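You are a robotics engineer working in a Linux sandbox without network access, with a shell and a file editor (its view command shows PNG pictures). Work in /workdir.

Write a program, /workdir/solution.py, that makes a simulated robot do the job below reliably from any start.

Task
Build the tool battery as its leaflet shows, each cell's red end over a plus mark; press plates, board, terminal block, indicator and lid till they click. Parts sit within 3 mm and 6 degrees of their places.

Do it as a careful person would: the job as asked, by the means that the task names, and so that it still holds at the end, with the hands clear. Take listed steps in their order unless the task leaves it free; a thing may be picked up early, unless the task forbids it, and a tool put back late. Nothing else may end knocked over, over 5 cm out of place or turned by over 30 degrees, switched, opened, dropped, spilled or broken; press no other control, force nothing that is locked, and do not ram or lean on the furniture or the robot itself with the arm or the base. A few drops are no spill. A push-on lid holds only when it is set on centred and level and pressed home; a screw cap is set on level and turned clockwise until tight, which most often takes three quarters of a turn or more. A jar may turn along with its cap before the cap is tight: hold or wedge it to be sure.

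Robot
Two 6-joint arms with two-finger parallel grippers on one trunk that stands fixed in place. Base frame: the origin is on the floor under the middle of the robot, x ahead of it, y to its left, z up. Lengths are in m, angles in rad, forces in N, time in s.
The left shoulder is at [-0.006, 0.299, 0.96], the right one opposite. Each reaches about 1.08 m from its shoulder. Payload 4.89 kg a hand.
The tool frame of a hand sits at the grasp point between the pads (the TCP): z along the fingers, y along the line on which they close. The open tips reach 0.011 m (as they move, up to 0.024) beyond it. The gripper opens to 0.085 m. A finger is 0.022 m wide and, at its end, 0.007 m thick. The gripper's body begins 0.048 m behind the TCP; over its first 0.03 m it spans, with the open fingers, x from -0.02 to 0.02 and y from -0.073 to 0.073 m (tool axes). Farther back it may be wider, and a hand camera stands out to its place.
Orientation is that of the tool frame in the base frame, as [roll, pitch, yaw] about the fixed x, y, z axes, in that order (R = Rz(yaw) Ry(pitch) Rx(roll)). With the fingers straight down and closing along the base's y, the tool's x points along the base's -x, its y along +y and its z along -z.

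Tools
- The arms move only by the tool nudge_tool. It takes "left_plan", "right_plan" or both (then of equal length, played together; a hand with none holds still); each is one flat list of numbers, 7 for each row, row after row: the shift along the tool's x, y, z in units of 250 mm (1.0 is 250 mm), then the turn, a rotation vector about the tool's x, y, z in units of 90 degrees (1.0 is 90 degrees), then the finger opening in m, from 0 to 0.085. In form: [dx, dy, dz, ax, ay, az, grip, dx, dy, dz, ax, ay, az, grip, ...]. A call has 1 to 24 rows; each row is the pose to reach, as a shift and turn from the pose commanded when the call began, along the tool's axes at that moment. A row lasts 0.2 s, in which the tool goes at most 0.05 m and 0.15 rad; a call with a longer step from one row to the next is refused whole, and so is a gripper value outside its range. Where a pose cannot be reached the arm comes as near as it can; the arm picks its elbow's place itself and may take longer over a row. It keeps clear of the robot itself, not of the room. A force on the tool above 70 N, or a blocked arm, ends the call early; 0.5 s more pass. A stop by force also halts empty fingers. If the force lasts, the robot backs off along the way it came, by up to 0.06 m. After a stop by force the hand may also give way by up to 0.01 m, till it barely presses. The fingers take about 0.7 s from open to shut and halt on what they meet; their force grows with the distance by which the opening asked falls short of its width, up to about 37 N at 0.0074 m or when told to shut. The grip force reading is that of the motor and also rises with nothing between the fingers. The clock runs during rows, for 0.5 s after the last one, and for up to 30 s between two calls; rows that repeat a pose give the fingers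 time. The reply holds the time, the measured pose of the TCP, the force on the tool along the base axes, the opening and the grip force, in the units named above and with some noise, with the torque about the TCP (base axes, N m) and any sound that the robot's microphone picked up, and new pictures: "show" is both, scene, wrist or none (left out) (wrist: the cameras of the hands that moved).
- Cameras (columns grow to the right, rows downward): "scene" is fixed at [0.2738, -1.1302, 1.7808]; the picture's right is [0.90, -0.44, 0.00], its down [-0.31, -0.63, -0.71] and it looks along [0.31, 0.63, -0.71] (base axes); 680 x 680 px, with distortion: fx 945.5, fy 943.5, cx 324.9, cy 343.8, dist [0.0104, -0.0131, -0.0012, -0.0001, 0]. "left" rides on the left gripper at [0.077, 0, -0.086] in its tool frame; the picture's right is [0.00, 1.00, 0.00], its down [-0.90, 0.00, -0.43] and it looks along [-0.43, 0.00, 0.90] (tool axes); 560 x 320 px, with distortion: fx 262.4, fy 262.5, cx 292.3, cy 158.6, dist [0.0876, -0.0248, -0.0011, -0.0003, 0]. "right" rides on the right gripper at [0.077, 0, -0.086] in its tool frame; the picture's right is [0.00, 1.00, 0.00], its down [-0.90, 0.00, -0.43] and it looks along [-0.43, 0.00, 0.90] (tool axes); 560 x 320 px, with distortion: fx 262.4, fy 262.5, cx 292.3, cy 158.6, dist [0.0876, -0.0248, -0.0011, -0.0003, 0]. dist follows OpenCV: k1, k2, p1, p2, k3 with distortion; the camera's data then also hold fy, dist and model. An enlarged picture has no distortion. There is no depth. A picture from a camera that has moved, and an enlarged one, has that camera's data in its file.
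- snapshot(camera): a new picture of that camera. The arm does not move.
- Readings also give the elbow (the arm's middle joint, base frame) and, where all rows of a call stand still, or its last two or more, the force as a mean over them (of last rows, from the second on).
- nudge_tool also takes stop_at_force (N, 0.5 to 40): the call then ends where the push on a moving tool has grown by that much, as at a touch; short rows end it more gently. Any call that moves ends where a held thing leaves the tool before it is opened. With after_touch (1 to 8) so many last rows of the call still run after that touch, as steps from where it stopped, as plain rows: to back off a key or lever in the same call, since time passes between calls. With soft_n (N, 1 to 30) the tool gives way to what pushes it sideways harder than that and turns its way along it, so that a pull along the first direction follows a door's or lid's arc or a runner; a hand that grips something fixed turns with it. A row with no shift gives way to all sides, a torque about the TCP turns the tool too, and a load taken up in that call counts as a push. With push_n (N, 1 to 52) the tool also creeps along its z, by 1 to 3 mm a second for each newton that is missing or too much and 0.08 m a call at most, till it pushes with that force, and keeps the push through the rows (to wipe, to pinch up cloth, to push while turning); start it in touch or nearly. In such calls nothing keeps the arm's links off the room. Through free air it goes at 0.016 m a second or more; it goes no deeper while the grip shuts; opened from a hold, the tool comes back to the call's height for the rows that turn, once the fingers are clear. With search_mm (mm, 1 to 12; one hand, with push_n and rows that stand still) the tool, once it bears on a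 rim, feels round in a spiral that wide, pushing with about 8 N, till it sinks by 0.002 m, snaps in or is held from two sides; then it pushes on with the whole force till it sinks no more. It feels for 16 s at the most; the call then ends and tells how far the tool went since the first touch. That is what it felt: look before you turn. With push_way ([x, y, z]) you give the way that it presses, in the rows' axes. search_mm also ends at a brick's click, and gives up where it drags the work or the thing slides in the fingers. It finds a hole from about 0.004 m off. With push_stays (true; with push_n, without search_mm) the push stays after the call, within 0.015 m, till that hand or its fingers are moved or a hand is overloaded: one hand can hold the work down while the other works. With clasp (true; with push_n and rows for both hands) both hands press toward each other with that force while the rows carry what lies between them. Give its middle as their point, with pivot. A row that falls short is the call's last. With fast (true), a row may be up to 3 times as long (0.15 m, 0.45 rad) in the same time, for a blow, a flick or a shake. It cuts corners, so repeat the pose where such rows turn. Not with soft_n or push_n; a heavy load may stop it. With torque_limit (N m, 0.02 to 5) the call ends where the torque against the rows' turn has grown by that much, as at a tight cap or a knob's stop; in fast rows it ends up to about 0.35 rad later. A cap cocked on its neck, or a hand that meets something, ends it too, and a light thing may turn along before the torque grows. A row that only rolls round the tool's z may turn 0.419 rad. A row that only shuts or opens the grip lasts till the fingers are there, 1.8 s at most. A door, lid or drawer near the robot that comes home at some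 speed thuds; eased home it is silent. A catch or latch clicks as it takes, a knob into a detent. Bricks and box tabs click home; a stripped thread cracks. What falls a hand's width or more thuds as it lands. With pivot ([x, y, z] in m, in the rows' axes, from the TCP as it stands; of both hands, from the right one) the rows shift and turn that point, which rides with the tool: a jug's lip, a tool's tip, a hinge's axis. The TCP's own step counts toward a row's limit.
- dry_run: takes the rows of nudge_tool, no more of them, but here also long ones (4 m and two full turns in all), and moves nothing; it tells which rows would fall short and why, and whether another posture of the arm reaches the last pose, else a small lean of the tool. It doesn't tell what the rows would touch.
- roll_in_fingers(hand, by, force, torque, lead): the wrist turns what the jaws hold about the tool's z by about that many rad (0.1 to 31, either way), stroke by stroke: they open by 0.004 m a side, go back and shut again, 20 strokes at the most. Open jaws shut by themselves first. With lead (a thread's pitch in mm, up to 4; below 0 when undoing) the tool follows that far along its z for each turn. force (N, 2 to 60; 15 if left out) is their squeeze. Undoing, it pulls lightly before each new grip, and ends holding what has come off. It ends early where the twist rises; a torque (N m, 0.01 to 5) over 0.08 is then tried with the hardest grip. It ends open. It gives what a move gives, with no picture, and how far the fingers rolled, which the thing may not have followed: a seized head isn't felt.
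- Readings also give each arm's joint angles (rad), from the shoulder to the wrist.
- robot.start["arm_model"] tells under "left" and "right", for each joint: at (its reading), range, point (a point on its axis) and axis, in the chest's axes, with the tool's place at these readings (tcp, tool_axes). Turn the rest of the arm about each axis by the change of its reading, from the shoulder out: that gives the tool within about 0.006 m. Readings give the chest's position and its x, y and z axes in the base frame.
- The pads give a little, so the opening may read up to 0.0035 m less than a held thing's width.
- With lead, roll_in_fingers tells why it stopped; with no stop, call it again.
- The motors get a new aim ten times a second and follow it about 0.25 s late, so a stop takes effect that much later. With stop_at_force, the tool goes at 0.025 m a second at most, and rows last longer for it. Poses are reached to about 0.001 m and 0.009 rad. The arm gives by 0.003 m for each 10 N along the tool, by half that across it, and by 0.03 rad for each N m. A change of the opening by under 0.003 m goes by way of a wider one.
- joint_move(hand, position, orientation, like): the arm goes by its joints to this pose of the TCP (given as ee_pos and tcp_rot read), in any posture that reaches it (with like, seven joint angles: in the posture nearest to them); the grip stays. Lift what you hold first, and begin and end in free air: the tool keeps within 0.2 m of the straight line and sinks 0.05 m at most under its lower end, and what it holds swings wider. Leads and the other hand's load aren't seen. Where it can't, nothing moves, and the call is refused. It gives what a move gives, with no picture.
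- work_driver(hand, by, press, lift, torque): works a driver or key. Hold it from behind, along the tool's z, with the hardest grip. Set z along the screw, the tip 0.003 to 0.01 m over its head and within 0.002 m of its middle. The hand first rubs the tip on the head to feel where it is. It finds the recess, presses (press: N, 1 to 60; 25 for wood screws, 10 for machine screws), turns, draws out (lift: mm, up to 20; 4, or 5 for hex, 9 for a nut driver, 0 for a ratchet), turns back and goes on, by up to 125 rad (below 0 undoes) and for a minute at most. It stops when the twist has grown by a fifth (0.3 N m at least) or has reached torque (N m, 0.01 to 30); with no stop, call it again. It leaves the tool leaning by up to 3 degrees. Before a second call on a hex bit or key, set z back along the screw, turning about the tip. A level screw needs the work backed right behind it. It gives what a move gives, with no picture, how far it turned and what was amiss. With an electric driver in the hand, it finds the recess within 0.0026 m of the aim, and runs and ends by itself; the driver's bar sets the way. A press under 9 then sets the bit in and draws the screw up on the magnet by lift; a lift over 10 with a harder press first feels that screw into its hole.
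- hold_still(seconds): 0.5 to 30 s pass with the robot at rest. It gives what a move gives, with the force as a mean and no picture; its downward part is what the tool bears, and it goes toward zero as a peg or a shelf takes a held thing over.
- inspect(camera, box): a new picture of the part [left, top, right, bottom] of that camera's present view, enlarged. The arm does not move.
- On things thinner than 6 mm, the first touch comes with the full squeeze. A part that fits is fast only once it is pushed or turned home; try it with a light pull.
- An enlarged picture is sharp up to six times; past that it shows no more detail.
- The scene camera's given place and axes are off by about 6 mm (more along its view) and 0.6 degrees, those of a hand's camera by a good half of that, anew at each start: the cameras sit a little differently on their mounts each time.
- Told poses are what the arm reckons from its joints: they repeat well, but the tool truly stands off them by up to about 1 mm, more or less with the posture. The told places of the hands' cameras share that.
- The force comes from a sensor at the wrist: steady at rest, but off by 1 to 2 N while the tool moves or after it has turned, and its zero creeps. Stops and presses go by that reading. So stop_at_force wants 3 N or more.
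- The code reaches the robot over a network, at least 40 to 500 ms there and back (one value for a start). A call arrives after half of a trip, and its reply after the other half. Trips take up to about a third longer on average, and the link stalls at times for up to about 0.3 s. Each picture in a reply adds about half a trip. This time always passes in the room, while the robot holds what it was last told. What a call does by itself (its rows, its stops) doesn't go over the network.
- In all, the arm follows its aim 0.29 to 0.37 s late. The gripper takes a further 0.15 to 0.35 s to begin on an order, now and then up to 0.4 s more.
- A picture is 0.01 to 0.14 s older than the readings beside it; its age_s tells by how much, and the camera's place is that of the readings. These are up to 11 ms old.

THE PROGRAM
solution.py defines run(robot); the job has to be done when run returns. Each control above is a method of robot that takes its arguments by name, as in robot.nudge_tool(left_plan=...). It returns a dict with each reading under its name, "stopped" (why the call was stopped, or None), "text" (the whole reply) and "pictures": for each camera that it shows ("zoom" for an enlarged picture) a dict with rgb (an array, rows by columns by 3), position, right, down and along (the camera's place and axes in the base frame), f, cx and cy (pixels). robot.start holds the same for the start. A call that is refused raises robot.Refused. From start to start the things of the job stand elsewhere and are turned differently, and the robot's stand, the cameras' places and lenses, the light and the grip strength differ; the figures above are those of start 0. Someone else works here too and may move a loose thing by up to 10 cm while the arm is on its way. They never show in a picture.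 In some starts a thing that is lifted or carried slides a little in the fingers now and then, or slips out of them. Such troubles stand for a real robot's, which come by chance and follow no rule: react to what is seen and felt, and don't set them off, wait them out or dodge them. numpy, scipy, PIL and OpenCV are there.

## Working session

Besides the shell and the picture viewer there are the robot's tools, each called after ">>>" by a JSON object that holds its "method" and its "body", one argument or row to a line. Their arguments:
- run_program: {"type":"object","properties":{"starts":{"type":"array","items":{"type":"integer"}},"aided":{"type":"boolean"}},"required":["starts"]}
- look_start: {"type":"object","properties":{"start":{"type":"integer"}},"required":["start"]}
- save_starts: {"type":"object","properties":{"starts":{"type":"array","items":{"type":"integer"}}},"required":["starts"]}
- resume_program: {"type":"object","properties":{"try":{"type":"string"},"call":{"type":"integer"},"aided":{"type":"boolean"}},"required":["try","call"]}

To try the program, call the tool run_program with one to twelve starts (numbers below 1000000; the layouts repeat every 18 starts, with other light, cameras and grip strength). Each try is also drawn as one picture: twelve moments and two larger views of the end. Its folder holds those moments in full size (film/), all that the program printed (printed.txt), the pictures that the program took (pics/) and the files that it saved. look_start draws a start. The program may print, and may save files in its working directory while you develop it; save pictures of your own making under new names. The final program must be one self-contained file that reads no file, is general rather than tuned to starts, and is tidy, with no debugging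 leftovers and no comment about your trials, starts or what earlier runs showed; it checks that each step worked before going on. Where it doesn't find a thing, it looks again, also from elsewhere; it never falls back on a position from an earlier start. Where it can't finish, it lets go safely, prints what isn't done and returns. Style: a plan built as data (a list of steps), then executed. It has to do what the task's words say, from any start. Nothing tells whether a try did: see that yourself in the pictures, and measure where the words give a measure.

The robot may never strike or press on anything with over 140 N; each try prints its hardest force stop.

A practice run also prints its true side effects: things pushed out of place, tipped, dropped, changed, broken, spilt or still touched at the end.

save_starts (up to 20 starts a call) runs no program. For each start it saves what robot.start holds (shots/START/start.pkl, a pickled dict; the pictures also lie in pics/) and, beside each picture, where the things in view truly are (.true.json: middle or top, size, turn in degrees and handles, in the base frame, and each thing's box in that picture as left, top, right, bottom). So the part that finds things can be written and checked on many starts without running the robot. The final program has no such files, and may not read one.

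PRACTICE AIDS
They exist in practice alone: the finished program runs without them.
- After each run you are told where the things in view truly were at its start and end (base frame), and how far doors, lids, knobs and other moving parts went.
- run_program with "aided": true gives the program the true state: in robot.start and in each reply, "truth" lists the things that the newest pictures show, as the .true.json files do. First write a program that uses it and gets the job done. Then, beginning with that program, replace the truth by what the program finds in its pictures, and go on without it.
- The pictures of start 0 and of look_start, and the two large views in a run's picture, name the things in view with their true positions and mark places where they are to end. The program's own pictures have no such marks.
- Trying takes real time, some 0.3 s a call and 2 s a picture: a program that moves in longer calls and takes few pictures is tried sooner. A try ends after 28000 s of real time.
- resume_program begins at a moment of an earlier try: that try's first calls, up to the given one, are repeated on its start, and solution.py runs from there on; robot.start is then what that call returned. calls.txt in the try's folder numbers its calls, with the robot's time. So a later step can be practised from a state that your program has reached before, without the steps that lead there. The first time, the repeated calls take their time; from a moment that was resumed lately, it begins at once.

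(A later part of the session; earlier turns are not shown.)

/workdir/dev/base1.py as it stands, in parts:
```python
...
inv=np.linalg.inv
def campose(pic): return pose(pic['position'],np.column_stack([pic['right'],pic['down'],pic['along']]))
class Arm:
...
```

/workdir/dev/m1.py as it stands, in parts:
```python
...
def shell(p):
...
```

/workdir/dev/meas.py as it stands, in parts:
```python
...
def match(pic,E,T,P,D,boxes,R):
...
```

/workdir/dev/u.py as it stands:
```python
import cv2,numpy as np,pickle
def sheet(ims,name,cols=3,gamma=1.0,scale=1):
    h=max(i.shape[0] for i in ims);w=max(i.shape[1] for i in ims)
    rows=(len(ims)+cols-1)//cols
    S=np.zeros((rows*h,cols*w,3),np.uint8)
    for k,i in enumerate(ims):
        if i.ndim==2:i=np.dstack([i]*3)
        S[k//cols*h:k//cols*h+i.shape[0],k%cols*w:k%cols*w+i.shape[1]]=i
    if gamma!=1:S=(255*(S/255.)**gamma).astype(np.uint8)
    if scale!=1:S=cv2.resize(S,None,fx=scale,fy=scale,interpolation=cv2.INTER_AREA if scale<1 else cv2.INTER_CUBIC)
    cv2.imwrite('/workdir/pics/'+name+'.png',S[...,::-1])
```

View /workdir/pics/a.png

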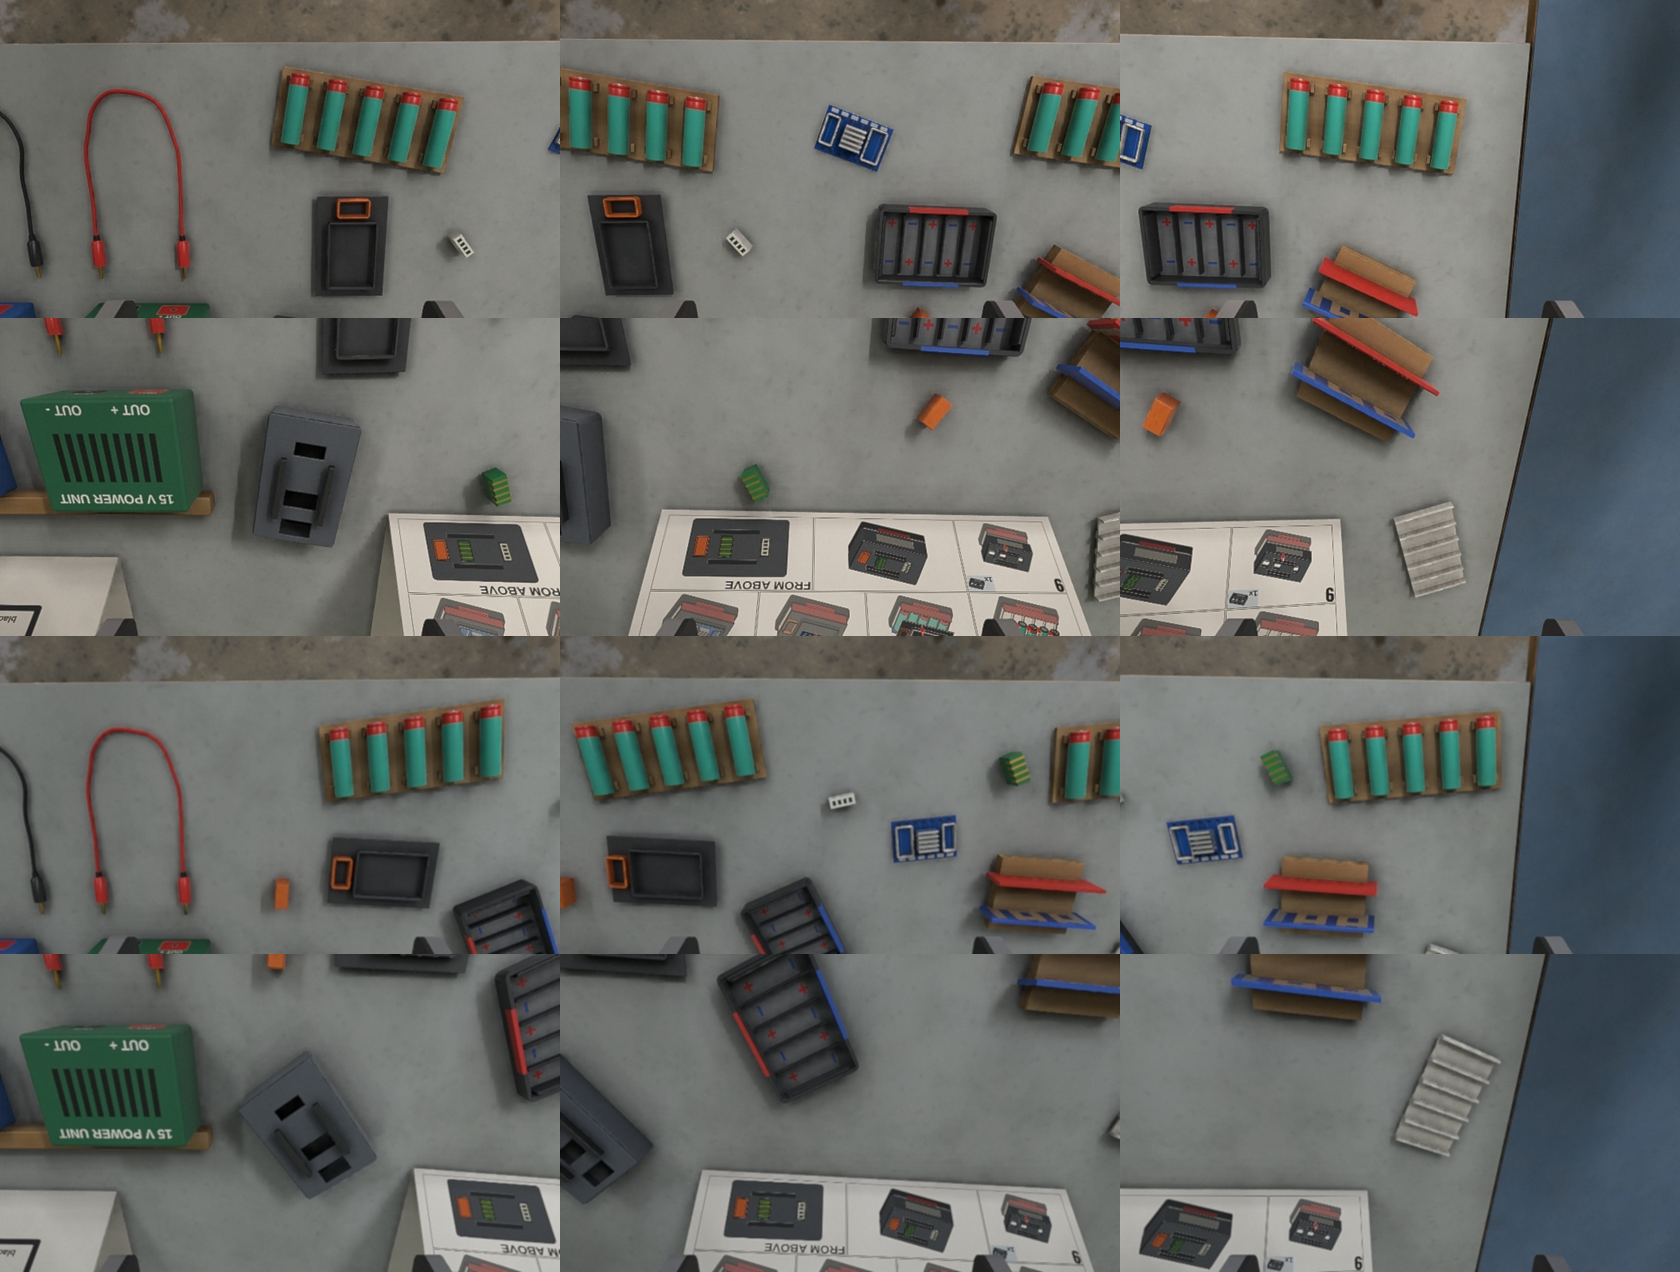

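```bash
mkdir -p /workdir/src; cd /workdir/src; cat > p1_geometry.py <<'E'
"""Builds the tool battery of the leaflet.

The parts are found by fitting their shapes to the pictures of a hand camera,
which is first calibrated on the pack shell. PLAN lists the steps. Each one
picks a part, measures it in the fingers against its seat, sets it in under a
force limit, presses it home where it has to click, and checks the result.
"""
from dataclasses import dataclass
from itertools import product

import cv2
import numpy as np
from numpy.linalg import inv, norm
from scipy.spatial.transform import Rotation

MM = 0.001
DEG = np.pi / 180
BENCH = 0.74
AREA = (0.52, 1.16, -0.82, 0.26)
X, Y, Z = np.eye(3)


# ---------------------------------------------------------------- geometry

def unit(v):
    v = np.asarray(v, float)
    return v / np.maximum(norm(v, axis=-1, keepdims=True), 1e-12)


def pose(position=(0, 0, 0), axes=np.eye(3)):
    T = np.eye(4)
    T[:3, :3], T[:3, 3] = axes, position
    return T


def turn(vector):
    return cv2.Rodrigues(np.asarray(vector, float))[0]


def turn_of(axes):
    return Rotation.from_matrix(axes).as_rotvec()


def at(x, y, z, yaw=0):
    """A level pose from millimetres and degrees."""
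    return pose(np.array([x, y, z]) * MM, turn(Z * yaw * DEG))


def apply(T, points):
    return points @ T[:3, :3].T + T[:3, 3]


def moved(T, shift=(0, 0, 0), spin=(0, 0, 0), about=None):
    """T turned about a point (its own origin if none), then shifted, in base axes."""
    about = T[:3, 3] if about is None else about
    R = turn(spin)
    return pose(about + R @ (T[:3, 3] - about) + shift, R @ T[:3, :3])


def angle(a, b):
    return np.arctan2(norm(np.cross(a, b)), a @ b)


def swing(a, b):
    """The shortest turn that takes direction a to direction b."""
    return unit(np.cross(a, b)) * angle(a, b)


def span(reach, step):
    count = int(round(reach / step))
    return np.arange(-count, count + 1) * step


def lattice(reach, step, first=X, second=Y):
    return np.array([a * first + b * second for a, b in product(span(reach, step), repeat=2)])


def ray_hits(start, way, boxes):
    """Where each ray enters and leaves each box, in lengths of its way."""
    way = np.where(abs(way) < 1e-9, 1e-9, way).astype(np.float32)
    start = np.broadcast_to(start, way.shape).astype(np.float32)
    enter, leave = -np.inf, np.inf
    for k in range(3):
        a, b = ((boxes[:, k, end].astype(np.float32) - start[:, k, None]) / way[:, k, None] for end in (0, 1))
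        enter, leave = np.maximum(enter, np.minimum(a, b)), np.minimum(leave, np.maximum(a, b))
    return enter, leave


def hidden(points, eye, boxes):
    enter, leave = ray_hits(points, eye - points, boxes)
    return ((enter < leave) & (leave > 0) & (enter < 1)).any(1)


def box_array(boxes):
    return np.array([box[:6] for box in boxes], float).reshape(-1, 3, 2) * MM


def grown(boxes, by):
    return boxes + np.array([-by, by])


def box_distance(points, boxes):
    """The least distance between some points and some boxes; below zero inside."""
    out = np.maximum(boxes[None, :, :, 0] - points[:, None], points[:, None] - boxes[None, :, :, 1])
    return (norm(np.maximum(out, 0), axis=2) + np.minimum(out.max(2), 0)).min()


def box_points(boxes, step):
    """Points on the faces of boxes."""
    points = []
    for box in boxes:
        grid = np.array(list(product(*(np.linspace(a, b, int((b - a) / step) + 2) for a, b in box))))
        points.append(grid[(np.isclose(grid, box[:, 0]) | np.isclose(grid, box[:, 1])).any(1)])
    return np.vstack(points)


E
cat > p2_shapes.py <<'E'
# ---------------------------------------------------------------- the parts' shapes, in millimetres

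PAINT = dict(bench=(125, 125, 125), teal=(50, 125, 105), red=(150, 35, 28), blue=(32, 60, 122),
             orange=(185, 85, 30), green=(30, 90, 35), gold=(150, 120, 40), black=(42, 42, 44),
             grey=(62, 65, 70), hole=(18, 18, 18), white=(170, 168, 160), copper=(125, 95, 65),
             lamp=(35, 65, 40))


def shade(rgb):
    """Colours as brightness and two tints, all relative to the bench."""
    r, g, b = np.moveaxis(np.log((np.asarray(rgb, np.float32) + 8) / 133), -1, 0)
    return np.stack([(r + g + b) / 3, (r - g) * 0.707, (r + g - 2 * b) * 0.408], -1)


def likeness(seen, wanted):
    slack = 0.1 + 0.3 * norm(wanted[..., 1:], axis=-1)
    off = (seen - wanted) ** 2
    return np.exp(-0.5 * (off[..., 0] / 0.36 ** 2 + (off[..., 1] + off[..., 2]) / slack ** 2))


def frame(x0, x1, y0, y1, z, trim=0):
    return [((x0 + trim, y, z), (x1 - trim, y, z)) for y in (y0, y1)] + \
           [((x, y0 + trim, z), (x, y1 - trim, z)) for x in (x0, x1)]


def posts(x0, x1, y0, y1, z0, z1):
    return [((x, y, z0), (x, y, z1)) for x in (x0, x1) for y in (y0, y1)]


def patch(x, y, half_x, half_y):
    return x - half_x, x + half_x, y - half_y, y + half_y


def walls(x, outer, inner, z0, z1, paint):
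    (a, b), (c, d) = outer, inner
    return [(x - a, x - c, -b, b, z0, z1, paint), (x + c, x + a, -b, b, z0, z1, paint),
            (x - a, x + a, -b, -d, z0, z1, paint), (x - a, x + a, d, b, z0, z1, paint)]


def socket_lines(x, outer, inner, floor, lip, top):
    return (frame(*patch(x, 0, *outer), top, 3) + frame(*patch(x, 0, *outer), floor, 3)
            + frame(*patch(x, 0, *inner), floor, 1) + frame(*patch(x, 0, *inner), lip, 1))


class Shape:
    """Painted boxes for colour and bulk, and lines where a picture shows edges."""

    def __init__(self, name, key, boxes, lines, two_way=False):
        self.name, self.key, self.two_way = name, key, two_way
        self.boxes = box_array(boxes)
        self.paints = np.array([list(PAINT).index(box[6]) for box in boxes])
        self.solids = grown(self.boxes[np.ptp(self.boxes, axis=2).min(1) > 0.9 * MM], -0.3 * MM)
        self.bounds = np.stack([self.boxes[:, :, 0].min(0), self.boxes[:, :, 1].max(0)], 1)[None]
        self.middle, self.size = self.bounds[0].mean(1), np.ptp(self.bounds[0], axis=1)
        self.radius = norm(self.size) / 2
        self.corners = np.array(list(product(*self.bounds[0])))
        points, ways = [], []
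        for a, b in np.array(lines, float) * MM:
            count = max(1, int(norm(b - a) / np.clip(self.radius / 30, MM, 8 * MM)))
            points += [a + (b - a) * (k + 0.5) / count for k in range(count)]
            ways += [unit(b - a)] * count
        self.points, self.ways = np.array(points), np.array(ways)

    def outline(self, eye):
        """The edge points seen from an eye, and the edges' directions there."""
        seen = ~hidden(self.points, eye, self.solids)
        return self.points[seen], self.ways[seen]

    def spots(self, eye, count):
        """Points over and just round the part as an eye sees it, and their paints."""
        halo = grown(self.bounds, 4 * MM)
        aims = halo[0, :, 0] + np.ptp(halo[0], axis=1) * (np.arange(count)[:, None] * [0.81917, 0.67104, 0.5497] % 1)
        enter, leave = ray_hits(eye, aims - eye, self.boxes)
        enter = np.where(enter < leave, enter, np.inf)
        hit = np.isfinite(enter.min(1))
        depth = np.where(hit, enter.min(1), 1)
        return eye + (aims - eye) * depth[:, None], np.where(hit, self.paints[enter.argmin(1)], 0)


class Cell(Shape):
    """A cylinder along x, with its red end at +x."""

    def __init__(self):
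        cuts = ((8.7, 3.5), (6.7, 6.7), (3.5, 8.7))
        boxes = [(x0, x1, -a, a, -b, b, paint) for a, b in cuts
                 for x0, x1, paint in ((-32.5, 21.3, 'teal'), (21.3, 32.5, 'red'))]
        super().__init__('cell', 'teal', boxes, [((-30, 0, 0), (27, 0, 0))])

    def outline(self, eye):
        radius = 9.05 * MM
        facing = np.arctan2(eye[2], eye[1])
        limb = np.arccos(min(1, radius / norm(eye[1:])))
        points = [self.points + radius * np.array([0, np.cos(a), np.sin(a)]) for a in (facing - limb, facing + limb)]
        ways = [self.ways, self.ways]
        arc = facing + np.linspace(-0.85, 0.85, 21) * limb
        out = np.stack([0 * arc, np.cos(arc), np.sin(arc)], 1)
        points.append(21.3 * MM * X + radius * out)
        for end in (-1, 1):
            side = -1 if eye[0] * end > 32.5 * MM else 1
            rim = end * 31.7 * MM * X + side * (radius - 0.8 * MM) * out
            graze = unit(np.cross(np.cross(X, out), eye - rim))
            graze *= np.sign((graze * (end * X + side * out)).sum(1))[:, None]
            points.append(rim + 0.8 * MM * graze)
        return np.vstack(points), np.vstack(ways + [np.cross(X, out)] * 3)


def shell_shape():
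    boxes = walls(0, (61, 42), (57, 38.2), 0, 22, 'black') + [(-57, 57, -38, 38, 0, 3.5, 'grey')]
    boxes += [(*patch(x, 0, 1.5, 32.5), 3.5, 22 if abs(x) > 50 else 13.5, 'black') for x in range(-55, 56, 22)]
    lines = frame(-61, 61, -42, 42, 22, 6) + frame(-61, 61, -42, 42, 0, 6)
    for side, paint in ((-1, 'red'), (1, 'blue')):
        band = patch(0, side * 40.43, 30.15, 1.8)
        boxes.append((*band, 12, 22.45, paint))
        lines += frame(*band, 22.45)
        for slot in range(-2, 3):
            bar, stem = patch(22 * slot, 22 * side, 4.5, 1.28), patch(22 * slot, 22 * side, 1.28, 4.5)
            plus = (slot % 2 == 0) == (side < 0)
            for mark in (bar, stem) if plus else (bar,):
                boxes.append((*mark, 3.5, 3.9, 'red' if plus else 'blue'))
                lines += frame(*mark, 3.9)
    return Shape('shell', 'black', boxes, lines)


def plate_shape(paint):
    """The copper strips are on the +y face."""
    body = (-56, 56, -2, 2)
    boxes = [(*body, 0, 39, paint)] + [(x - 4.5, x + 4.5, 2, 2.2, 4, 35, 'copper') for x in range(-44, 45, 22)]
    return Shape(paint + ' plate', paint, boxes, frame(*body, 38.7) + frame(*body, 0.3) + posts(*body, 1, 38))


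def spacer_shape():
    boxes = [(-56.5, 56.5, -32.5, 32.5, 4.7, 7.1, 'white')]
    boxes += [(*patch(x, 0, 3.5, 32.5), 0, 4.7, 'white') for x in range(-33, 34, 22)]
    lines = frame(-56.5, 56.5, -32.5, 32.5, 4.7) + frame(-56.5, 56.5, -32.5, 32.5, 7.1)[:2]
    for x in range(-55, 56, 22):
        rib = patch(x, 0, 1.5, 32.5)
        boxes += [(*rib, 7.1, 15, 'white'), (*patch(x, 0, 0.7, 32.5), 15, 16.8, 'white')]
        lines += frame(*rib, 7.1)[2:] + frame(*rib, 15)[2:] + posts(*rib, 8, 15) + frame(*rib, 16)[:2]
    return Shape('spacer', 'white', boxes, lines, two_way=True)


def cover_shape():
    sheet = (-56.4, 56.4, -37.3, 37.3)
    boxes = [(*sheet, 5.6, 8, 'black'), (-37, 37, -32.5, 32.5, 0, 5.6, 'black')]
    lines = frame(*sheet, 8) + frame(*sheet, 5.6)
    for x, outer, inner, paint in ((-7, (38, 26), (35.4, 23.5), 'black'), (45, (9.9, 16.85), (7.3, 14.3), 'orange')):
        boxes += walls(x, outer, inner, 8, 16.4, paint)
        lines += socket_lines(x, outer, inner, 8, 15.6, 17)
    return Shape('cover', 'black', boxes, lines)


def board_shape():
    boxes = [(-35, 35, -23, 23, 0, 2, 'blue'), (-12.7, 8.7, -11, 11, 2, 9, 'white')]
    lines = frame(-35, 35, -23, 23, 2) + frame(-35, 35, -23, 23, 0)
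    for x, outer, inner in ((22, (9.1, 17.15), (7.3, 15.3)), (-26, (7.15, 15.15), (5.35, 13.3))):
        boxes += walls(x, outer, inner, 2, 6, 'white')
        lines += socket_lines(x, outer, inner, 2, 5.4, 6.4)
    for y in range(-10, 11, 5):
        boxes.append((*patch(-1.7, y, 10.6, 1.05), 9, 14.8, 'white'))
        lines += frame(*patch(-1.7, y, 10.6, 1.05), 14.8)
    return Shape('board', 'blue', boxes, lines)


def block_shape(name, paint, half, shoulder, top, marks, mark_paint):
    body = patch(0, 0, *half)
    boxes = [(*body, 0, shoulder, paint), (*patch(0, 0, half[0] - 0.8, half[1] - 0.8), 0, top - 0.1, paint)]
    lines = frame(*body, shoulder) + frame(*body, 0.8) + posts(*body, 1, shoulder - 1)
    for mark in marks:
        boxes.append((*mark, top - 0.1, top, mark_paint))
        lines += frame(*mark, top)
    return Shape(name, paint, boxes, lines, two_way=True)


def lid_shape():
    boxes = [(-61, 61, -42, 42, 0, 41, 'grey'), (-60, 60, -41, 41, 40, 42.8, 'grey')]
    lines = frame(-61, 61, -41.9, 41.9, 41, 4) + frame(-61, 61, -41.9, 41.9, 0, 4)
    for hole in (patch(-33, 0, 6.25, 14.25), patch(15, 0, 8.25, 16.2), patch(45, 0, 8.35, 15.4)):
        boxes.append((*hole, 42.8, 42.9, 'hole'))
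        lines += frame(*hole, 42.8)
    for y in (-22.2, 22.2):
        rail = patch(5, y, 29.5, 2.7)
        boxes.append((*rail, 42.8, 53, 'black'))
        lines += frame(*rail, 42.8) + frame(*rail, 53)
    return Shape('lid', 'grey', boxes, lines)


SHELL, CELL, SPACER, COVER, BOARD, LID = shell_shape(), Cell(), spacer_shape(), cover_shape(), board_shape(), lid_shape()
RED_PLATE, BLUE_PLATE = plate_shape('red'), plate_shape('blue')
CATCH = block_shape('catch', 'orange', (7, 14), 23.3, 25, [patch(0, 0, 6.1, 13.1)], 'orange')
INDICATOR = block_shape('indicator', 'white', (5, 13), 18.3, 19.2,
                        [patch(0, y, 2.55, 1.9) for y in (-8.4, -2.8, 2.8, 8.4)], 'lamp')
TERMINAL = block_shape('terminal block', 'green', (7, 15), 25.2, 26.2,
                       [patch(0, y, 7, 1) for y in (-10.2, -3.4, 3.4, 10.2)], 'gold')


E
cat > p3_vision.py <<'E'
# ---------------------------------------------------------------- seeing

def tip_reach(gap):
    """How far the finger tips stand beyond the TCP at an opening."""
    return np.sqrt((57.2 * MM) ** 2 - (gap / 2 - 5.7 * MM) ** 2) - 32.9 * MM


def finger_boxes(gap):
    """The fingers and their links, in the tool frame."""
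    half, tip = gap / 2 / MM, tip_reach(gap) / MM
    pieces = ((11, half, half + 7, tip - 20, tip), (11, half, half + 12, tip - 38, tip - 20),
              (14, half, half + 22, tip - 55, tip - 38), (20, 0, half + 31, -78, tip - 48))
    return box_array([(-x, x, *sorted((side * y0, side * y1)), z0, z1)
                      for x, y0, y1, z0, z1 in pieces for side in (-1, 1)])


class Camera:
    """What is learnt of a hand camera: its error on the mount and its colour cast."""
    MOUNT = pose([0.0765, 0, -0.0858], np.column_stack([Y, unit([-0.9035, 0, -0.4286]), unit([-0.4286, 0, 0.9035])]))

    def __init__(self):
        self.error = np.eye(4)
        self.bench_colour = np.array(PAINT['bench'], float)

    def balance(self, views):
        pixels = np.vstack([view.rgb[::4, ::4].reshape(-1, 3) for view in views]).astype(float)
        plain = np.ptp(pixels, axis=1) < 0.35 * pixels.max(1)
        self.bench_colour = np.median(pixels[plain], axis=0)


class View:
    """An enlarged picture of a hand camera."""

    def __init__(self, picture, camera, tool, gap):
        self.rgb, self.camera, self.tool = picture['rgb'], camera, tool
        self.fingers = grown(finger_boxes(gap), 0.8 * MM)
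        axes = np.column_stack([picture['right'], picture['down'], picture['along']])
        self.told = pose(picture['position'], turn(turn_of(axes)))
        self.focal, self.centre = picture['f'], np.array([picture['cx'], picture['cy']])
        self.soft = cv2.GaussianBlur(np.sqrt(self.rgb.astype(np.float32) + 5), (0, 0), 0.8)
        self.maps = {}

    @property
    def pose(self):
        return self.told @ self.camera.error

    @property
    def eye(self):
        return self.pose[:3, 3]

    def project(self, points):
        local = apply(inv(self.pose), points)
        return local[..., :2] / np.maximum(local[..., 2:], 0.01) * self.focal + self.centre

    def inside(self, pixels):
        rows, columns = self.rgb.shape[:2]
        return (pixels[..., 0] > 2) & (pixels[..., 1] > 2) & (pixels[..., 0] < columns - 3) & (pixels[..., 1] < rows - 3)

    def shows(self, points, screens=()):
        """Which points lie in the picture, behind neither the fingers nor a screen (pose, boxes)."""
        seen = self.inside(self.project(points))
        for T, boxes in [(self.tool, self.fingers), *screens]:
            back = inv(T)
            seen[seen] = ~hidden(apply(back, points[seen]), apply(back, self.eye), boxes)
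        return seen

    def pixel_size(self, point):
        return norm(point - self.eye) / self.focal

    def colours(self):
        if 'colours' not in self.maps:
            self.maps['colours'] = shade((self.soft ** 2 - 5) * 125 / self.camera.bench_colour)
        return self.maps['colours']

    def grain(self, blur):
        """The direction of the edges, as a doubled angle, spread over some pixels."""
        blur = max(0.5, round(2 * blur) / 2)
        if blur not in self.maps:
            gx, gy = (cv2.Sobel(self.soft, cv2.CV_32F, dx, 1 - dx, scale=0.125) for dx in (1, 0))
            xx, yy, xy = (gx * gx).sum(2), (gy * gy).sum(2), (gx * gy).sum(2)
            field = np.dstack([yy - xx, -2 * xy]) / (xx + yy + 0.2 ** 2)[..., None]
            self.maps[blur] = cv2.GaussianBlur(field, (0, 0), blur) * np.float32(np.hypot(1, blur / 2.5))
        return self.maps[blur]

    def find_edges(self, points, ways, reach):
        """For each edge point: the nearest edge in the picture, its normal, and a weight."""
        pixels = self.project(points)
        along = unit(self.project(points + ways * MM) - pixels)
        normal = along[:, ::-1] * [1, -1]
        steps = span(reach + 1, 0.5)
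        rays = pixels[:, None] + normal[:, None] * steps[:, None]
        profile = sum(sample(self.soft, rays + k * along[:, None]) for k in (-1.5, 0, 1.5)) / 3
        slope = norm(profile[:, 2:] - profile[:, :-2], axis=2)
        before, here, after, steps = slope[:, :-2], slope[:, 1:-1], slope[:, 2:], steps[2:-2]
        merit = here * (here > before) * (here >= after) * np.exp(-(steps / reach) ** 2)
        best = np.arange(len(points)), merit.argmax(1)
        a, b, c = before[best], here[best], after[best]
        offset = steps[best[1]] + np.clip(0.25 * (a - c) / np.minimum(a - 2 * b + c, -1e-6), -0.5, 0.5)
        return pixels + normal * offset[:, None], normal, np.minimum(b, 1) * (merit[best] > 0.12)


def sample(image, pixels):
    return cv2.remap(image, pixels.astype(np.float32), None, cv2.INTER_LINEAR, borderMode=cv2.BORDER_REPLICATE)


def visible_outline(shape, T, view, screens=(), most=None):
    points, ways = shape.outline(apply(inv(T), view.eye))
    every = 1 if most is None else len(points) // most + 1
    points, ways = points[::every], ways[::every]
    seen = view.shows(apply(T, points), screens)
    return points[seen], ways[seen], len(points)


def agreement(shape, T, views, shifts=np.zeros((1, 3)), blur=0, screens=()):
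    """How well the pictures bear out a part at T plus each shift: by edges, and by colours."""
    edges, shown, share = np.zeros(len(shifts)), 0, 0
    alike, counts = np.zeros((len(shifts), len(PAINT))), np.zeros(len(PAINT))
    for view in views:
        points, ways, total = visible_outline(shape, T, view, screens, 110 if len(shifts) > 1 else None)
        if len(points) < 0.15 * total + 1:
            continue
        points, ways = apply(T, points), ways @ T[:3, :3].T
        u, v = unit(view.project(points + ways * MM) - view.project(points)).T
        grain = sample(view.grain(blur / view.pixel_size(T[:3, 3])), view.project(points + shifts[:, None]))
        edges += grain[..., 0] @ (u * u - v * v) + grain[..., 1] @ (2 * u * v)
        shown, share = shown + len(points), share + len(points) / total
        points, paints = shape.spots(apply(inv(T), view.eye), 200 if len(shifts) > 1 else 900)
        points = apply(T, points)
        seen = view.shows(points, screens)
        if seen.any():
            colours = sample(view.colours(), view.project(points[seen] + shifts[:, None]))
            member = np.eye(len(PAINT))[paints[seen]]
            alike += likeness(colours, shade(list(PAINT.values()))[paints[seen]]) @ member
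            counts += member.sum(0)
    weight = np.sqrt(counts) * ([0.5] + [1] * (len(PAINT) - 1))
    return (edges / max(shown, 1) * min(1, share / 0.4),
            alike / np.maximum(counts, 1) @ weight / max(weight.sum(), 1))


def merit(*args, **options):
    edges, colours = agreement(*args, **options)
    return np.sqrt(np.maximum(edges + 0.1, 0) / 1.1) * colours


def search(shape, poses, views, shifts, blur, screens=()):
    """Each pose at its best shift, as (merit, pose), the best first."""
    found = []
    for T in poses:
        merits = merit(shape, T, views, shifts, blur, screens)
        found.append((merits.max(), moved(T, shifts[merits.argmax()])))
    return sorted(found, key=lambda item: -item[0])


def robust_step(misfit, state, slack, scale):
    """One robust Gauss-Newton step; slack tells how far each unknown may stray from zero."""
    now, weight = misfit(state)
    free = np.flatnonzero(slack)
    slope = np.column_stack([(misfit(state + 1e-5 * np.eye(len(state))[k])[0] - now) / 1e-5 for k in free])
    prior, step = (1.5 / slack[free]) ** 2, np.zeros(len(free))
    for _ in range(10):
        w = weight / (1 + ((now + slope @ step) / scale) ** 2)
        step = -np.linalg.solve(slope.T @ (slope * w[:, None]) + np.diag(prior), slope.T @ (w * now) + prior * state[free])
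    state = state.copy()
    state[free] += step
    return state


def edge_matches(shape, T, views, reach, screens=()):
    matches = []
    for view in views:
        points, ways, _ = visible_outline(shape, T, view, screens)
        if len(points) > 5:
            matches.append((view, points, *view.find_edges(apply(T, points), ways @ T[:3, :3].T, reach)))
    return matches


def edge_misfit(matches, T):
    return (np.concatenate([((view.project(apply(T, points)) - pixels) * normal).sum(1)
                            for view, points, pixels, normal, _ in matches]),
            np.concatenate([match[4] for match in matches]))


ON_LEVEL = np.array([5 * MM, 5 * MM, 0, 0, 0, 5 * DEG])
ANY_WAY = np.array([5 * MM, 5 * MM, 5 * MM, 8 * DEG, 8 * DEG, 8 * DEG])


def refine(shape, T, views, slack=ON_LEVEL, screens=(), axes=None, reaches=(4, 3, 2, 2)):
    """Fits a part's edges to the pictures; it may shift and turn in the frame axes by slack."""
    axes = pose(apply(T, shape.middle)) if axes is None else axes

    def posed(state):
        return moved(T, axes[:3, :3] @ state[:3], axes[:3, :3] @ state[3:], axes[:3, 3])

    state = np.zeros(6)
    for reach in reaches:
        matches = edge_matches(shape, posed(state), views, reach, screens)
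        if matches:
            state = robust_step(lambda s: edge_misfit(matches, posed(s)), state, slack, reach / 3)
    return posed(state)


def track(shape, T, views, reach=4 * MM, twist=4 * DEG, slack=ON_LEVEL, screens=()):
    """The best level fit of a part near where it is thought to be, as (merit, pose)."""
    step = reach / 4
    poses = [moved(T, spin=Z * a, about=apply(T, shape.middle)) for a in span(twist, min(twist, 1.5 * step / shape.radius))]
    T = search(shape, poses, views, lattice(reach, step), step / 2, screens)[0][1]
    T = refine(shape, T, views, slack, screens)
    return merit(shape, T, views, screens=screens)[0], T


def calibrate(camera, views, shell):
    """Finds the camera's error from several views of the empty shell; gives the shell's pose."""
    matches = []
    for view in views:
        T = track(SHELL, shell, [view], 14 * MM, 3 * DEG)[1]
        lifts = [moved(T, unit(view.eye - T[:3, 3]) * by) for by in span(9 * MM, 3 * MM)]
        T = search(SHELL, lifts, [view], lattice(3 * MM, 0.75 * MM), 0.4 * MM)[0][1]
        T = refine(SHELL, T, [view], ANY_WAY, reaches=(5, 4, 3, 2))
        matches += edge_matches(SHELL, T, [view], 2)

    def misfit(state):
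        camera.error = pose(state[:3], turn(state[3:6]))
        return edge_misfit(matches, moved(shell, state[6:9], state[9:]))

    slack = np.array([6 * MM] * 3 + [0.6 * DEG] * 3 + [10 * MM, 10 * MM, 0.5 * MM, 0.1 * DEG, 0.1 * DEG, 3 * DEG])
    state = np.zeros(12)
    for scale in (20, 5, 2, 1, 1):
        state = robust_step(misfit, state, slack, scale)
    errors, weights = misfit(state)
    return moved(shell, state[6:9], state[9:]), np.median(abs(errors[weights > 0]))


def bench_grid(step, height):
    xs, ys = np.arange(*AREA[:2], step), np.arange(*AREA[2:], step)
    return np.stack([*np.meshgrid(xs, ys, indexing='ij'), np.full((len(xs), len(ys)), height)], -1)


def likely_spots(key, size, height, views, screens):
    """Points of the bench near which the pictures show a paint and some edges, the likeliest first."""
    step = 3 * MM
    grid = bench_grid(step, height)
    sums = np.zeros((*grid.shape[:2], 3), np.float32)
    for view in views:
        pixels = view.project(grid)
        seen = view.shows(grid.reshape(-1, 3), screens).reshape(grid.shape[:2])
        alike = likeness(view.colours(), shade(PAINT[key]))
        if key == 'white':
            bright = cv2.cvtColor(view.rgb, cv2.COLOR_RGB2GRAY)
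            alike = alike * np.clip(8 * (bright / (cv2.medianBlur(bright, 121) + np.float32(1)) - 1.03), 0, 1)
        busy = norm(sample(view.grain(1), pixels), axis=2)
        sums += np.dstack([sample(alike, pixels), busy, np.ones_like(busy)]) * seen[..., None]
    sums = cv2.GaussianBlur(sums / np.maximum(sums[..., 2:], 1), (0, 0), size / step)
    heat = sums[..., 0] * np.sqrt(sums[..., 1])
    peaks = (heat == cv2.dilate(heat, np.ones((7, 7)))) & (heat > max(0.2 * heat.max(), 0.02))
    return grid[peaks][np.argsort(-heat[peaks])]


def find_at(shape, rest, spot, views, screens):
    """The best fit of a part that lies as in rest, turned any way, with its middle near a spot."""
    views = [view for view in views if view.shows(spot + lattice(0.03, 0.03), screens).any()]
    T = moved(rest, (spot - apply(rest, shape.middle)) * [1, 1, 0])
    step = np.clip(shape.radius / 12, 2 * MM, 5 * MM)
    yaws = np.arange(0, 180 if shape.two_way and rest[2, 2] > 0.9 else 360, 10) * DEG
    rough = search(shape, [moved(T, spin=Z * a, about=spot) for a in yaws], views, lattice(5 * step, step), step / 2, screens)
    return max((track(shape, T, views, 1.2 * step, 6 * DEG, screens=screens)
                for score, T in rough[:4] if score >= 0.75 * rough[0][0]), key=lambda item: item[0])


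E
cd ../dev; cat > lib.py <<'E'
import glob,pickle,time,sys
exec(''.join(open(f).read() for f in sorted(glob.glob('/workdir/src/p*.py'))))
from u import sheet
def overlay(view,items,screens=(),g=.8):
    im=(255*(view.rgb/255.)**g).astype(np.uint8)
    for k,(sh,T) in enumerate(items):
        P=visible_outline(sh,T,view,screens)[0]
        if len(P):
            for u,v in np.round(view.project(apply(T,P))).astype(int): im[v,u]=[(255,255,0),(255,0,255),(0,255,255)][k%3]
    return im
def load5(s):
    V,tr=pickle.load(open(f'/workdir/runs/005_start{s}/views.pkl','rb'));cam=Camera()
    S=[View(v['pic'],cam,v['T'],.085) for v in V if v['name']=='survey'];C=[View(v['pic'],cam,v['T'],.085) for v in V if v['name']=='shell']
    cam.balance(S);return cam,S,C,tr
def xyyaw(T): return f"({T[0,3]*1e3:.1f},{T[1,3]*1e3:.1f},{(T[2,3]-.74)*1e3:.1f},{np.arctan2(T[1,0],T[0,0])/DEG:.1f})"
E
cat > t1.py <<'E'
from lib import *
for s in (18,20,23,25,27,30,31,33,34):
    cam,S,C,tr=load5(s);t=time.time()
    sp=likely_spots('black',.025,.751,S,[])
    F=sorted([find_at(SHELL,at(0,0,740),p,S,[]) for p in sp[:6]],key=lambda i:-i[0])
    T,err=calibrate(cam,C,F[0][1])
    print(s,cam.bench_colour,len(sp),np.round([f[0] for f in F[:3]],2),xyyaw(T),tr[0]['centre'][:2],tr[0]['yaw'],(T[:2,2]*1e3).round(1),round(err,2),(cam.error[:3,3]*1e3).round(1),(turn_of(cam.error[:3,:3])*1e3).round(1),round(time.time()-t,1))
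    print('    ',[((refine(SHELL,T,[v])-T)[:2,3]*1e3).round(2).tolist() for v in C])
    pickle.dump(cam.error,open(f'err{s}.pkl','wb'))
E
python3 t1.py
```

```text
18 [119. 118. 113.] 6 [0.48 0.48 0.3 ] (784.1,-179.8,-0.9,-92.2) [0.785, -0.179] -92.0 [2.1 1.2] 0.25 [-0.9  2.  -1.1] [ 8.4  5.9 -4.8] 3.3
     [[-0.01, -0.11], [0.0, -0.05], [-0.01, 0.06], [-0.08, -0.0], [0.12, -0.01]]
20 [121. 122. 123.] 6 [0.52 0.49 0.35] (860.1,-295.0,-1.1,-89.7) [0.86, -0.296] -90.0 [-0.3  1. ] 0.18 [ 1.5 -3.3  1. ] [ 3.7 -2.6  5.2] 3.4
     [[0.01, -0.05], [0.02, -0.19], [-0.03, -0.02], [-0.07, 0.05], [0.09, -0.04]]
23 [91. 92. 87.] 6 [0.5  0.5  0.33] (840.8,-274.2,-0.1,-121.6) [0.84, -0.275] -122.0 [ 2.5 -1.9] 0.31 [ 3.  -1.1 -2.4] [-3.2 -4.6  5.4] 3.2
     [[-0.0, -0.21], [-0.13, -0.1], [-0.06, 0.08], [-0.03, 0.04], [0.07, 0.05]]
25 [100. 102.  93.] 8 [0.46 0.46 0.33] (768.8,-198.8,-0.4,-93.0) [0.768, -0.198] -93.0 [-0.7  1. ] 0.19 [ 1.9 -0.1 -1.4] [-5.   0.7  1.7] 2.9
     [[0.04, -0.05], [-0.04, -0.26], [-0.02, 0.08], [-0.01, 0.07], [0.0, -0.01]]
27 [113. 106.  99.] 7 [0.54 0.54 0.31] (809.9,-319.7,-0.3,-27.5) [0.81, -0.32] -28.0 [-0.1  1. ] 0.2 [-0.6  0.3 -0.2] [-4.7  5.4 -6.2] 2.8
     [[-0.01, 0.01], [-0.02, 0.01], [0.06, -0.02], [0.02, 0.0], [-0.14, -0.05]]
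30 [114. 116. 109.] 9 [0.51 0.51 0.38] (862.5,-193.5,-1.0,85.2) [0.862, -0.194] 85.0 [-0.3 -1.1] 0.21 [ 0.2 -0.6  3.4] [ 0.3 -1.3 -2.6] 2.7
     [[0.03, -0.18], [-0.1, -0.14], [0.04, 0.14], [0.09, 0.1], [-0.07, 0.03]]
31 [90. 88. 85.] 6 [0.49 0.49 0.31] (913.2,-233.5,-0.0,2.2) [0.913, -0.233] 2.0 [-0.  1.] 0.23 [ 2.6 -0.4 -1.5] [-6.1 -2.9  1.9] 2.1
     [[0.1, 0.09], [0.1, -0.09], [-0.08, 0.01], [-0.05, 0.01], [-0.08, -0.01]]
33 [110. 113. 110.] 7 [0.44 0.44 0.31] (853.4,-323.7,-0.5,24.3) [0.854, -0.324] 25.0 [ 0.6 -1.4] 0.24 [ 0.9 -0.2 -5.7] [ 1.5 -0.4  6.7] 2.8
     [[-0.03, -0.01], [0.06, 0.04], [-0.01, 0.0], [-0.04, -0.01], [0.05, 0.0]]Traceback (most recent call last):
  File "/workdir/dev/t1.py", line 6, in <module>
    T,err=calibrate(cam,C,F[0][1])
          ~~~~~~~~~^^^^^^^^^^^^^^^
  File "<string>", line 539, in calibrate
  File "<string>", line 467, in robust_step
  File "<string>", line 534, in misfit
  File "<string>", line 489, in edge_misfit
ValueError: need at least one array to concatenate
```

```bash
cd /workdir/dev; cat > t2.py <<'E'
from lib import *
N={'black pack shell':SHELL,'ribbed cell spacer':SPACER,'black cell cover':COVER,'orange release catch':CATCH,'red contact plate':RED_PLATE,'blue contact plate':BLUE_PLATE,'teal cell':CELL}
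acc={};ag={}
for s in (18,20,23,25,27,30,31,33,34):
    cam,S,C,tr=load5(s)
    if s==34:
        print(cam.bench_colour,calibrate(cam,C,at(799,-214,740,-92))[1]);pickle.dump(cam.error,open(f'err{s}.pkl','wb'))
    cam.error=pickle.load(open(f'err{s}.pkl','rb'))
    for t in tr[:2]+tr[11:]:
        sh=N[t['name']];T=at(t['centre'][0]*1e3,t['centre'][1]*1e3,755 if sh is CELL else t['foot_top_z'][0]*1e3,t['yaw']+(180 if sh is BLUE_PLATE else -90 if sh is CELL else 0))
        m,T=track(sh,T,S);ag.setdefault(sh.name,[]).append(np.ravel(agreement(sh,T,S)))
        cs=[];ps=[]
        for v in S:
            P,p=sh.spots(apply(inv(T),v.eye),2000);P=apply(T,P);k=v.shows(P)
            if k.sum()>50: cs.append(sample(v.colours(),v.project(P[k])[None])[0]);ps.append(p[k])
        cs=np.vstack(cs);ps=np.concatenate(ps)
        for p in set(ps): acc.setdefault((sh.name,list(PAINT)[p]),[]).append(np.median(cs[ps==p],0))
for k,v in acc.items(): print(k,np.mean(v,0).round(2),np.std(v,0).round(2),shade(PAINT[k[1]]).round(2))
for k,v in ag.items(): print(k,np.array(v).T.round(2).tolist())
cam,S,C,tr=load5(34);cam.error=pickle.load(open(f'err34.pkl','rb'))
ims=[S[1].rgb,S[4].rgb]
cam,S,C,tr=load5(18);cam.error=pickle.load(open(f'err18.pkl','rb'))
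def tri(*o):
    A=0;b=0
    for v,p in o:
        d=unit(v.pose[:3,:3]@[*((np.array(p)-v.centre)/v.focal),1]);M=np.eye(3)-np.outer(d,d);A=A+M;b=b+M@v.eye
    return np.linalg.solve(A,b).round(4)
print(tri((S[5],(389,196)),(S[4],(102,192))),tri((S[4],(488,199)),(S[3],(221,202))),tri((S[4],(499,266)),(S[3],(210,277))))
sheet(ims,'a',2)
E
python3 t2.py
```

```text
[97. 94. 87.] 0.20703736362772385
('shell', 'bench') [-0.33 -0.01 -0.01] [0.08 0.   0.01] [0. 0. 0.]
('shell', 'red') [-0.5   0.56  0.35] [0.08 0.03 0.03] [-0.75  0.92  0.68]
('shell', 'blue') [-0.44 -0.17 -0.47] [0.05 0.04 0.07] [-0.63 -0.38 -0.75]
('shell', 'black') [-0.91 -0.01 -0.03] [0.04 0.01 0.01] [-0.97  0.   -0.03]
('shell', 'grey') [-0.55 -0.01 -0.03] [0.07 0.   0.01] [-0.59 -0.03 -0.07]
('cell', 'bench') [-0.29  0.11  0.28] [0.09 0.01 0.02] [0. 0. 0.]
('cell', 'teal') [-0.15 -0.59 -0.26] [0.05 0.02 0.02] [-0.33 -0.59 -0.21]
('cell', 'red') [-0.29  0.62  0.45] [0.06 0.02 0.01] [-0.75  0.92  0.68]
('spacer', 'bench') [-0.14 -0.    0.01] [0.05 0.01 0.01] [0. 0. 0.]
('spacer', 'white') [0.14 0.02 0.04] [0.04 0.   0.01] [0.27 0.01 0.04]
('cover', 'bench') [-0.32 -0.01 -0.  ] [0.06 0.   0.01] [0. 0. 0.]
('cover', 'orange') [-0.67  0.4   0.6 ] [0.08 0.01 0.04] [-0.41  0.52  1.03]
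('cover', 'black') [-0.89 -0.01 -0.03] [0.03 0.01 0.01] [-0.97  0.   -0.03]
('catch', 'bench') [-0.23  0.05  0.05] [0.12 0.01 0.02] [0. 0. 0.]
('catch', 'orange') [-0.29  0.43  0.69] [0.06 0.01 0.06] [-0.41  0.52  1.03]
('red plate', 'bench') [-0.39  0.21  0.38] [0.06 0.02 0.02] [0. 0. 0.]
('red plate', 'red') [-0.47  0.7   0.52] [0.07 0.02 0.02] [-0.75  0.92  0.68]
('red plate', 'copper') [-0.85  0.17  0.27] [0. 0. 0.] [-0.29  0.18  0.39]
('blue plate', 'blue') [-0.38 -0.07 -0.36] [0.03 0.03 0.05] [-0.63 -0.38 -0.75]
('blue plate', 'bench') [-0.4   0.1   0.13] [0.07 0.02 0.05] [0. 0. 0.]
('blue plate', 'copper') [-0.26  0.11  0.15] [0.03 0.01 0.05] [-0.29  0.18  0.39]
shell [[0.67, 0.7, 0.61, 0.64, 0.6, 0.66, 0.64, 0.64, 0.6], [0.6, 0.63, 0.66, 0.59, 0.64, 0.61, 0.64, 0.63, 0.6]]
cell [[0.83, 0.86, 0.82, 0.82, 0.75, 0.85, 0.78, 0.84, 0.83], [0.47, 0.49, 0.47, 0.5, 0.53, 0.51, 0.43, 0.51, 0.49]]
spacer [[0.74, 0.66, 0.73, 0.73, 0.69, 0.75, 0.7, 0.72, 0.68], [0.83, 0.85, 0.87, 0.78, 0.81, 0.88, 0.79, 0.82, 0.86]]
cover [[0.75, 0.79, 0.73, 0.72, 0.75, 0.83, 0.8, 0.74, 0.75], [0.72, 0.74, 0.69, 0.73, 0.71, 0.74, 0.68, 0.71, 0.71]]
catch [[0.73, 0.67, 0.71, 0.74, 0.72, 0.79, 0.64, 0.64, 0.7], [0.57, 0.56, 0.59, 0.45, 0.54, 0.58, 0.51, 0.54, 0.59]]
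red plate [[0.77, 0.67, 0.71, 0.75, 0.71, 0.71, 0.75, 0.72, 0.71], [0.37, 0.49, 0.45, 0.5, 0.4, 0.5, 0.35, 0.47, 0.54]]
blue plate [[0.73, 0.67, 0.64, 0.68, 0.67, 0.72, 0.64, 0.7, 0.64], [0.32, 0.38, 0.32, 0.36, 0.3, 0.37, 0.34, 0.33, 0.39]]
[ 0.979  -0.4634  0.7461] [ 0.9877 -0.0438  0.7445] [ 1.0293 -0.0596  0.8183]
```

View /workdir/pics/a.png

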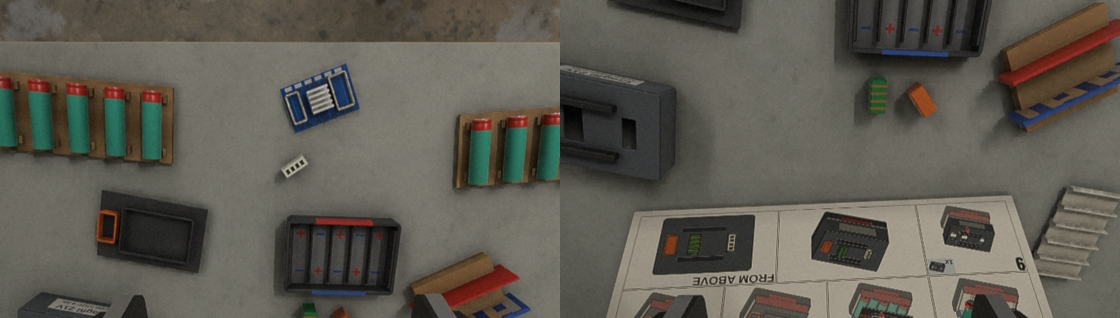

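```bash
cd /workdir/dev; cat > t3.py <<'E'
from lib import *
cam,S,C,tr=load5(18);cam.error=pickle.load(open(f'err18.pkl','rb'))
a,b=np.array([.979,-.4634,.7453]),np.array([.9877,-.0438,.7453])
ex=unit(a-b);ey=np.cross(Z,ex)*.5+Z*.866;T=pose((a+b)/2,np.column_stack([ex,ey,np.cross(ex,ey)]))
def un(v,p):
    d=T[:3,:3].T@v.pose[:3,:3]@[*((np.array(p)-v.centre)/v.focal),1];o=apply(inv(T),v.eye);return ((o-d*o[2]/d[2])[:2]*1e3).round()
print([un(S[4],p).tolist() for p in [(132,201),(230,202),(228,258),(121,257),(254,200),(251,272),(393,201),(401,274),(107,198),(88,270),(483,204),(508,277)]])
E
python3 t3.py
```

```text
[[177.0, 12.0], [76.0, 10.0], [75.0, 77.0], [176.0, 78.0], [51.0, 7.0], [53.0, 92.0], [-100.0, 4.0], [-93.0, 93.0], [203.0, 8.0], [203.0, 92.0], [-202.0, 6.0], [-200.0, 95.0]]
```

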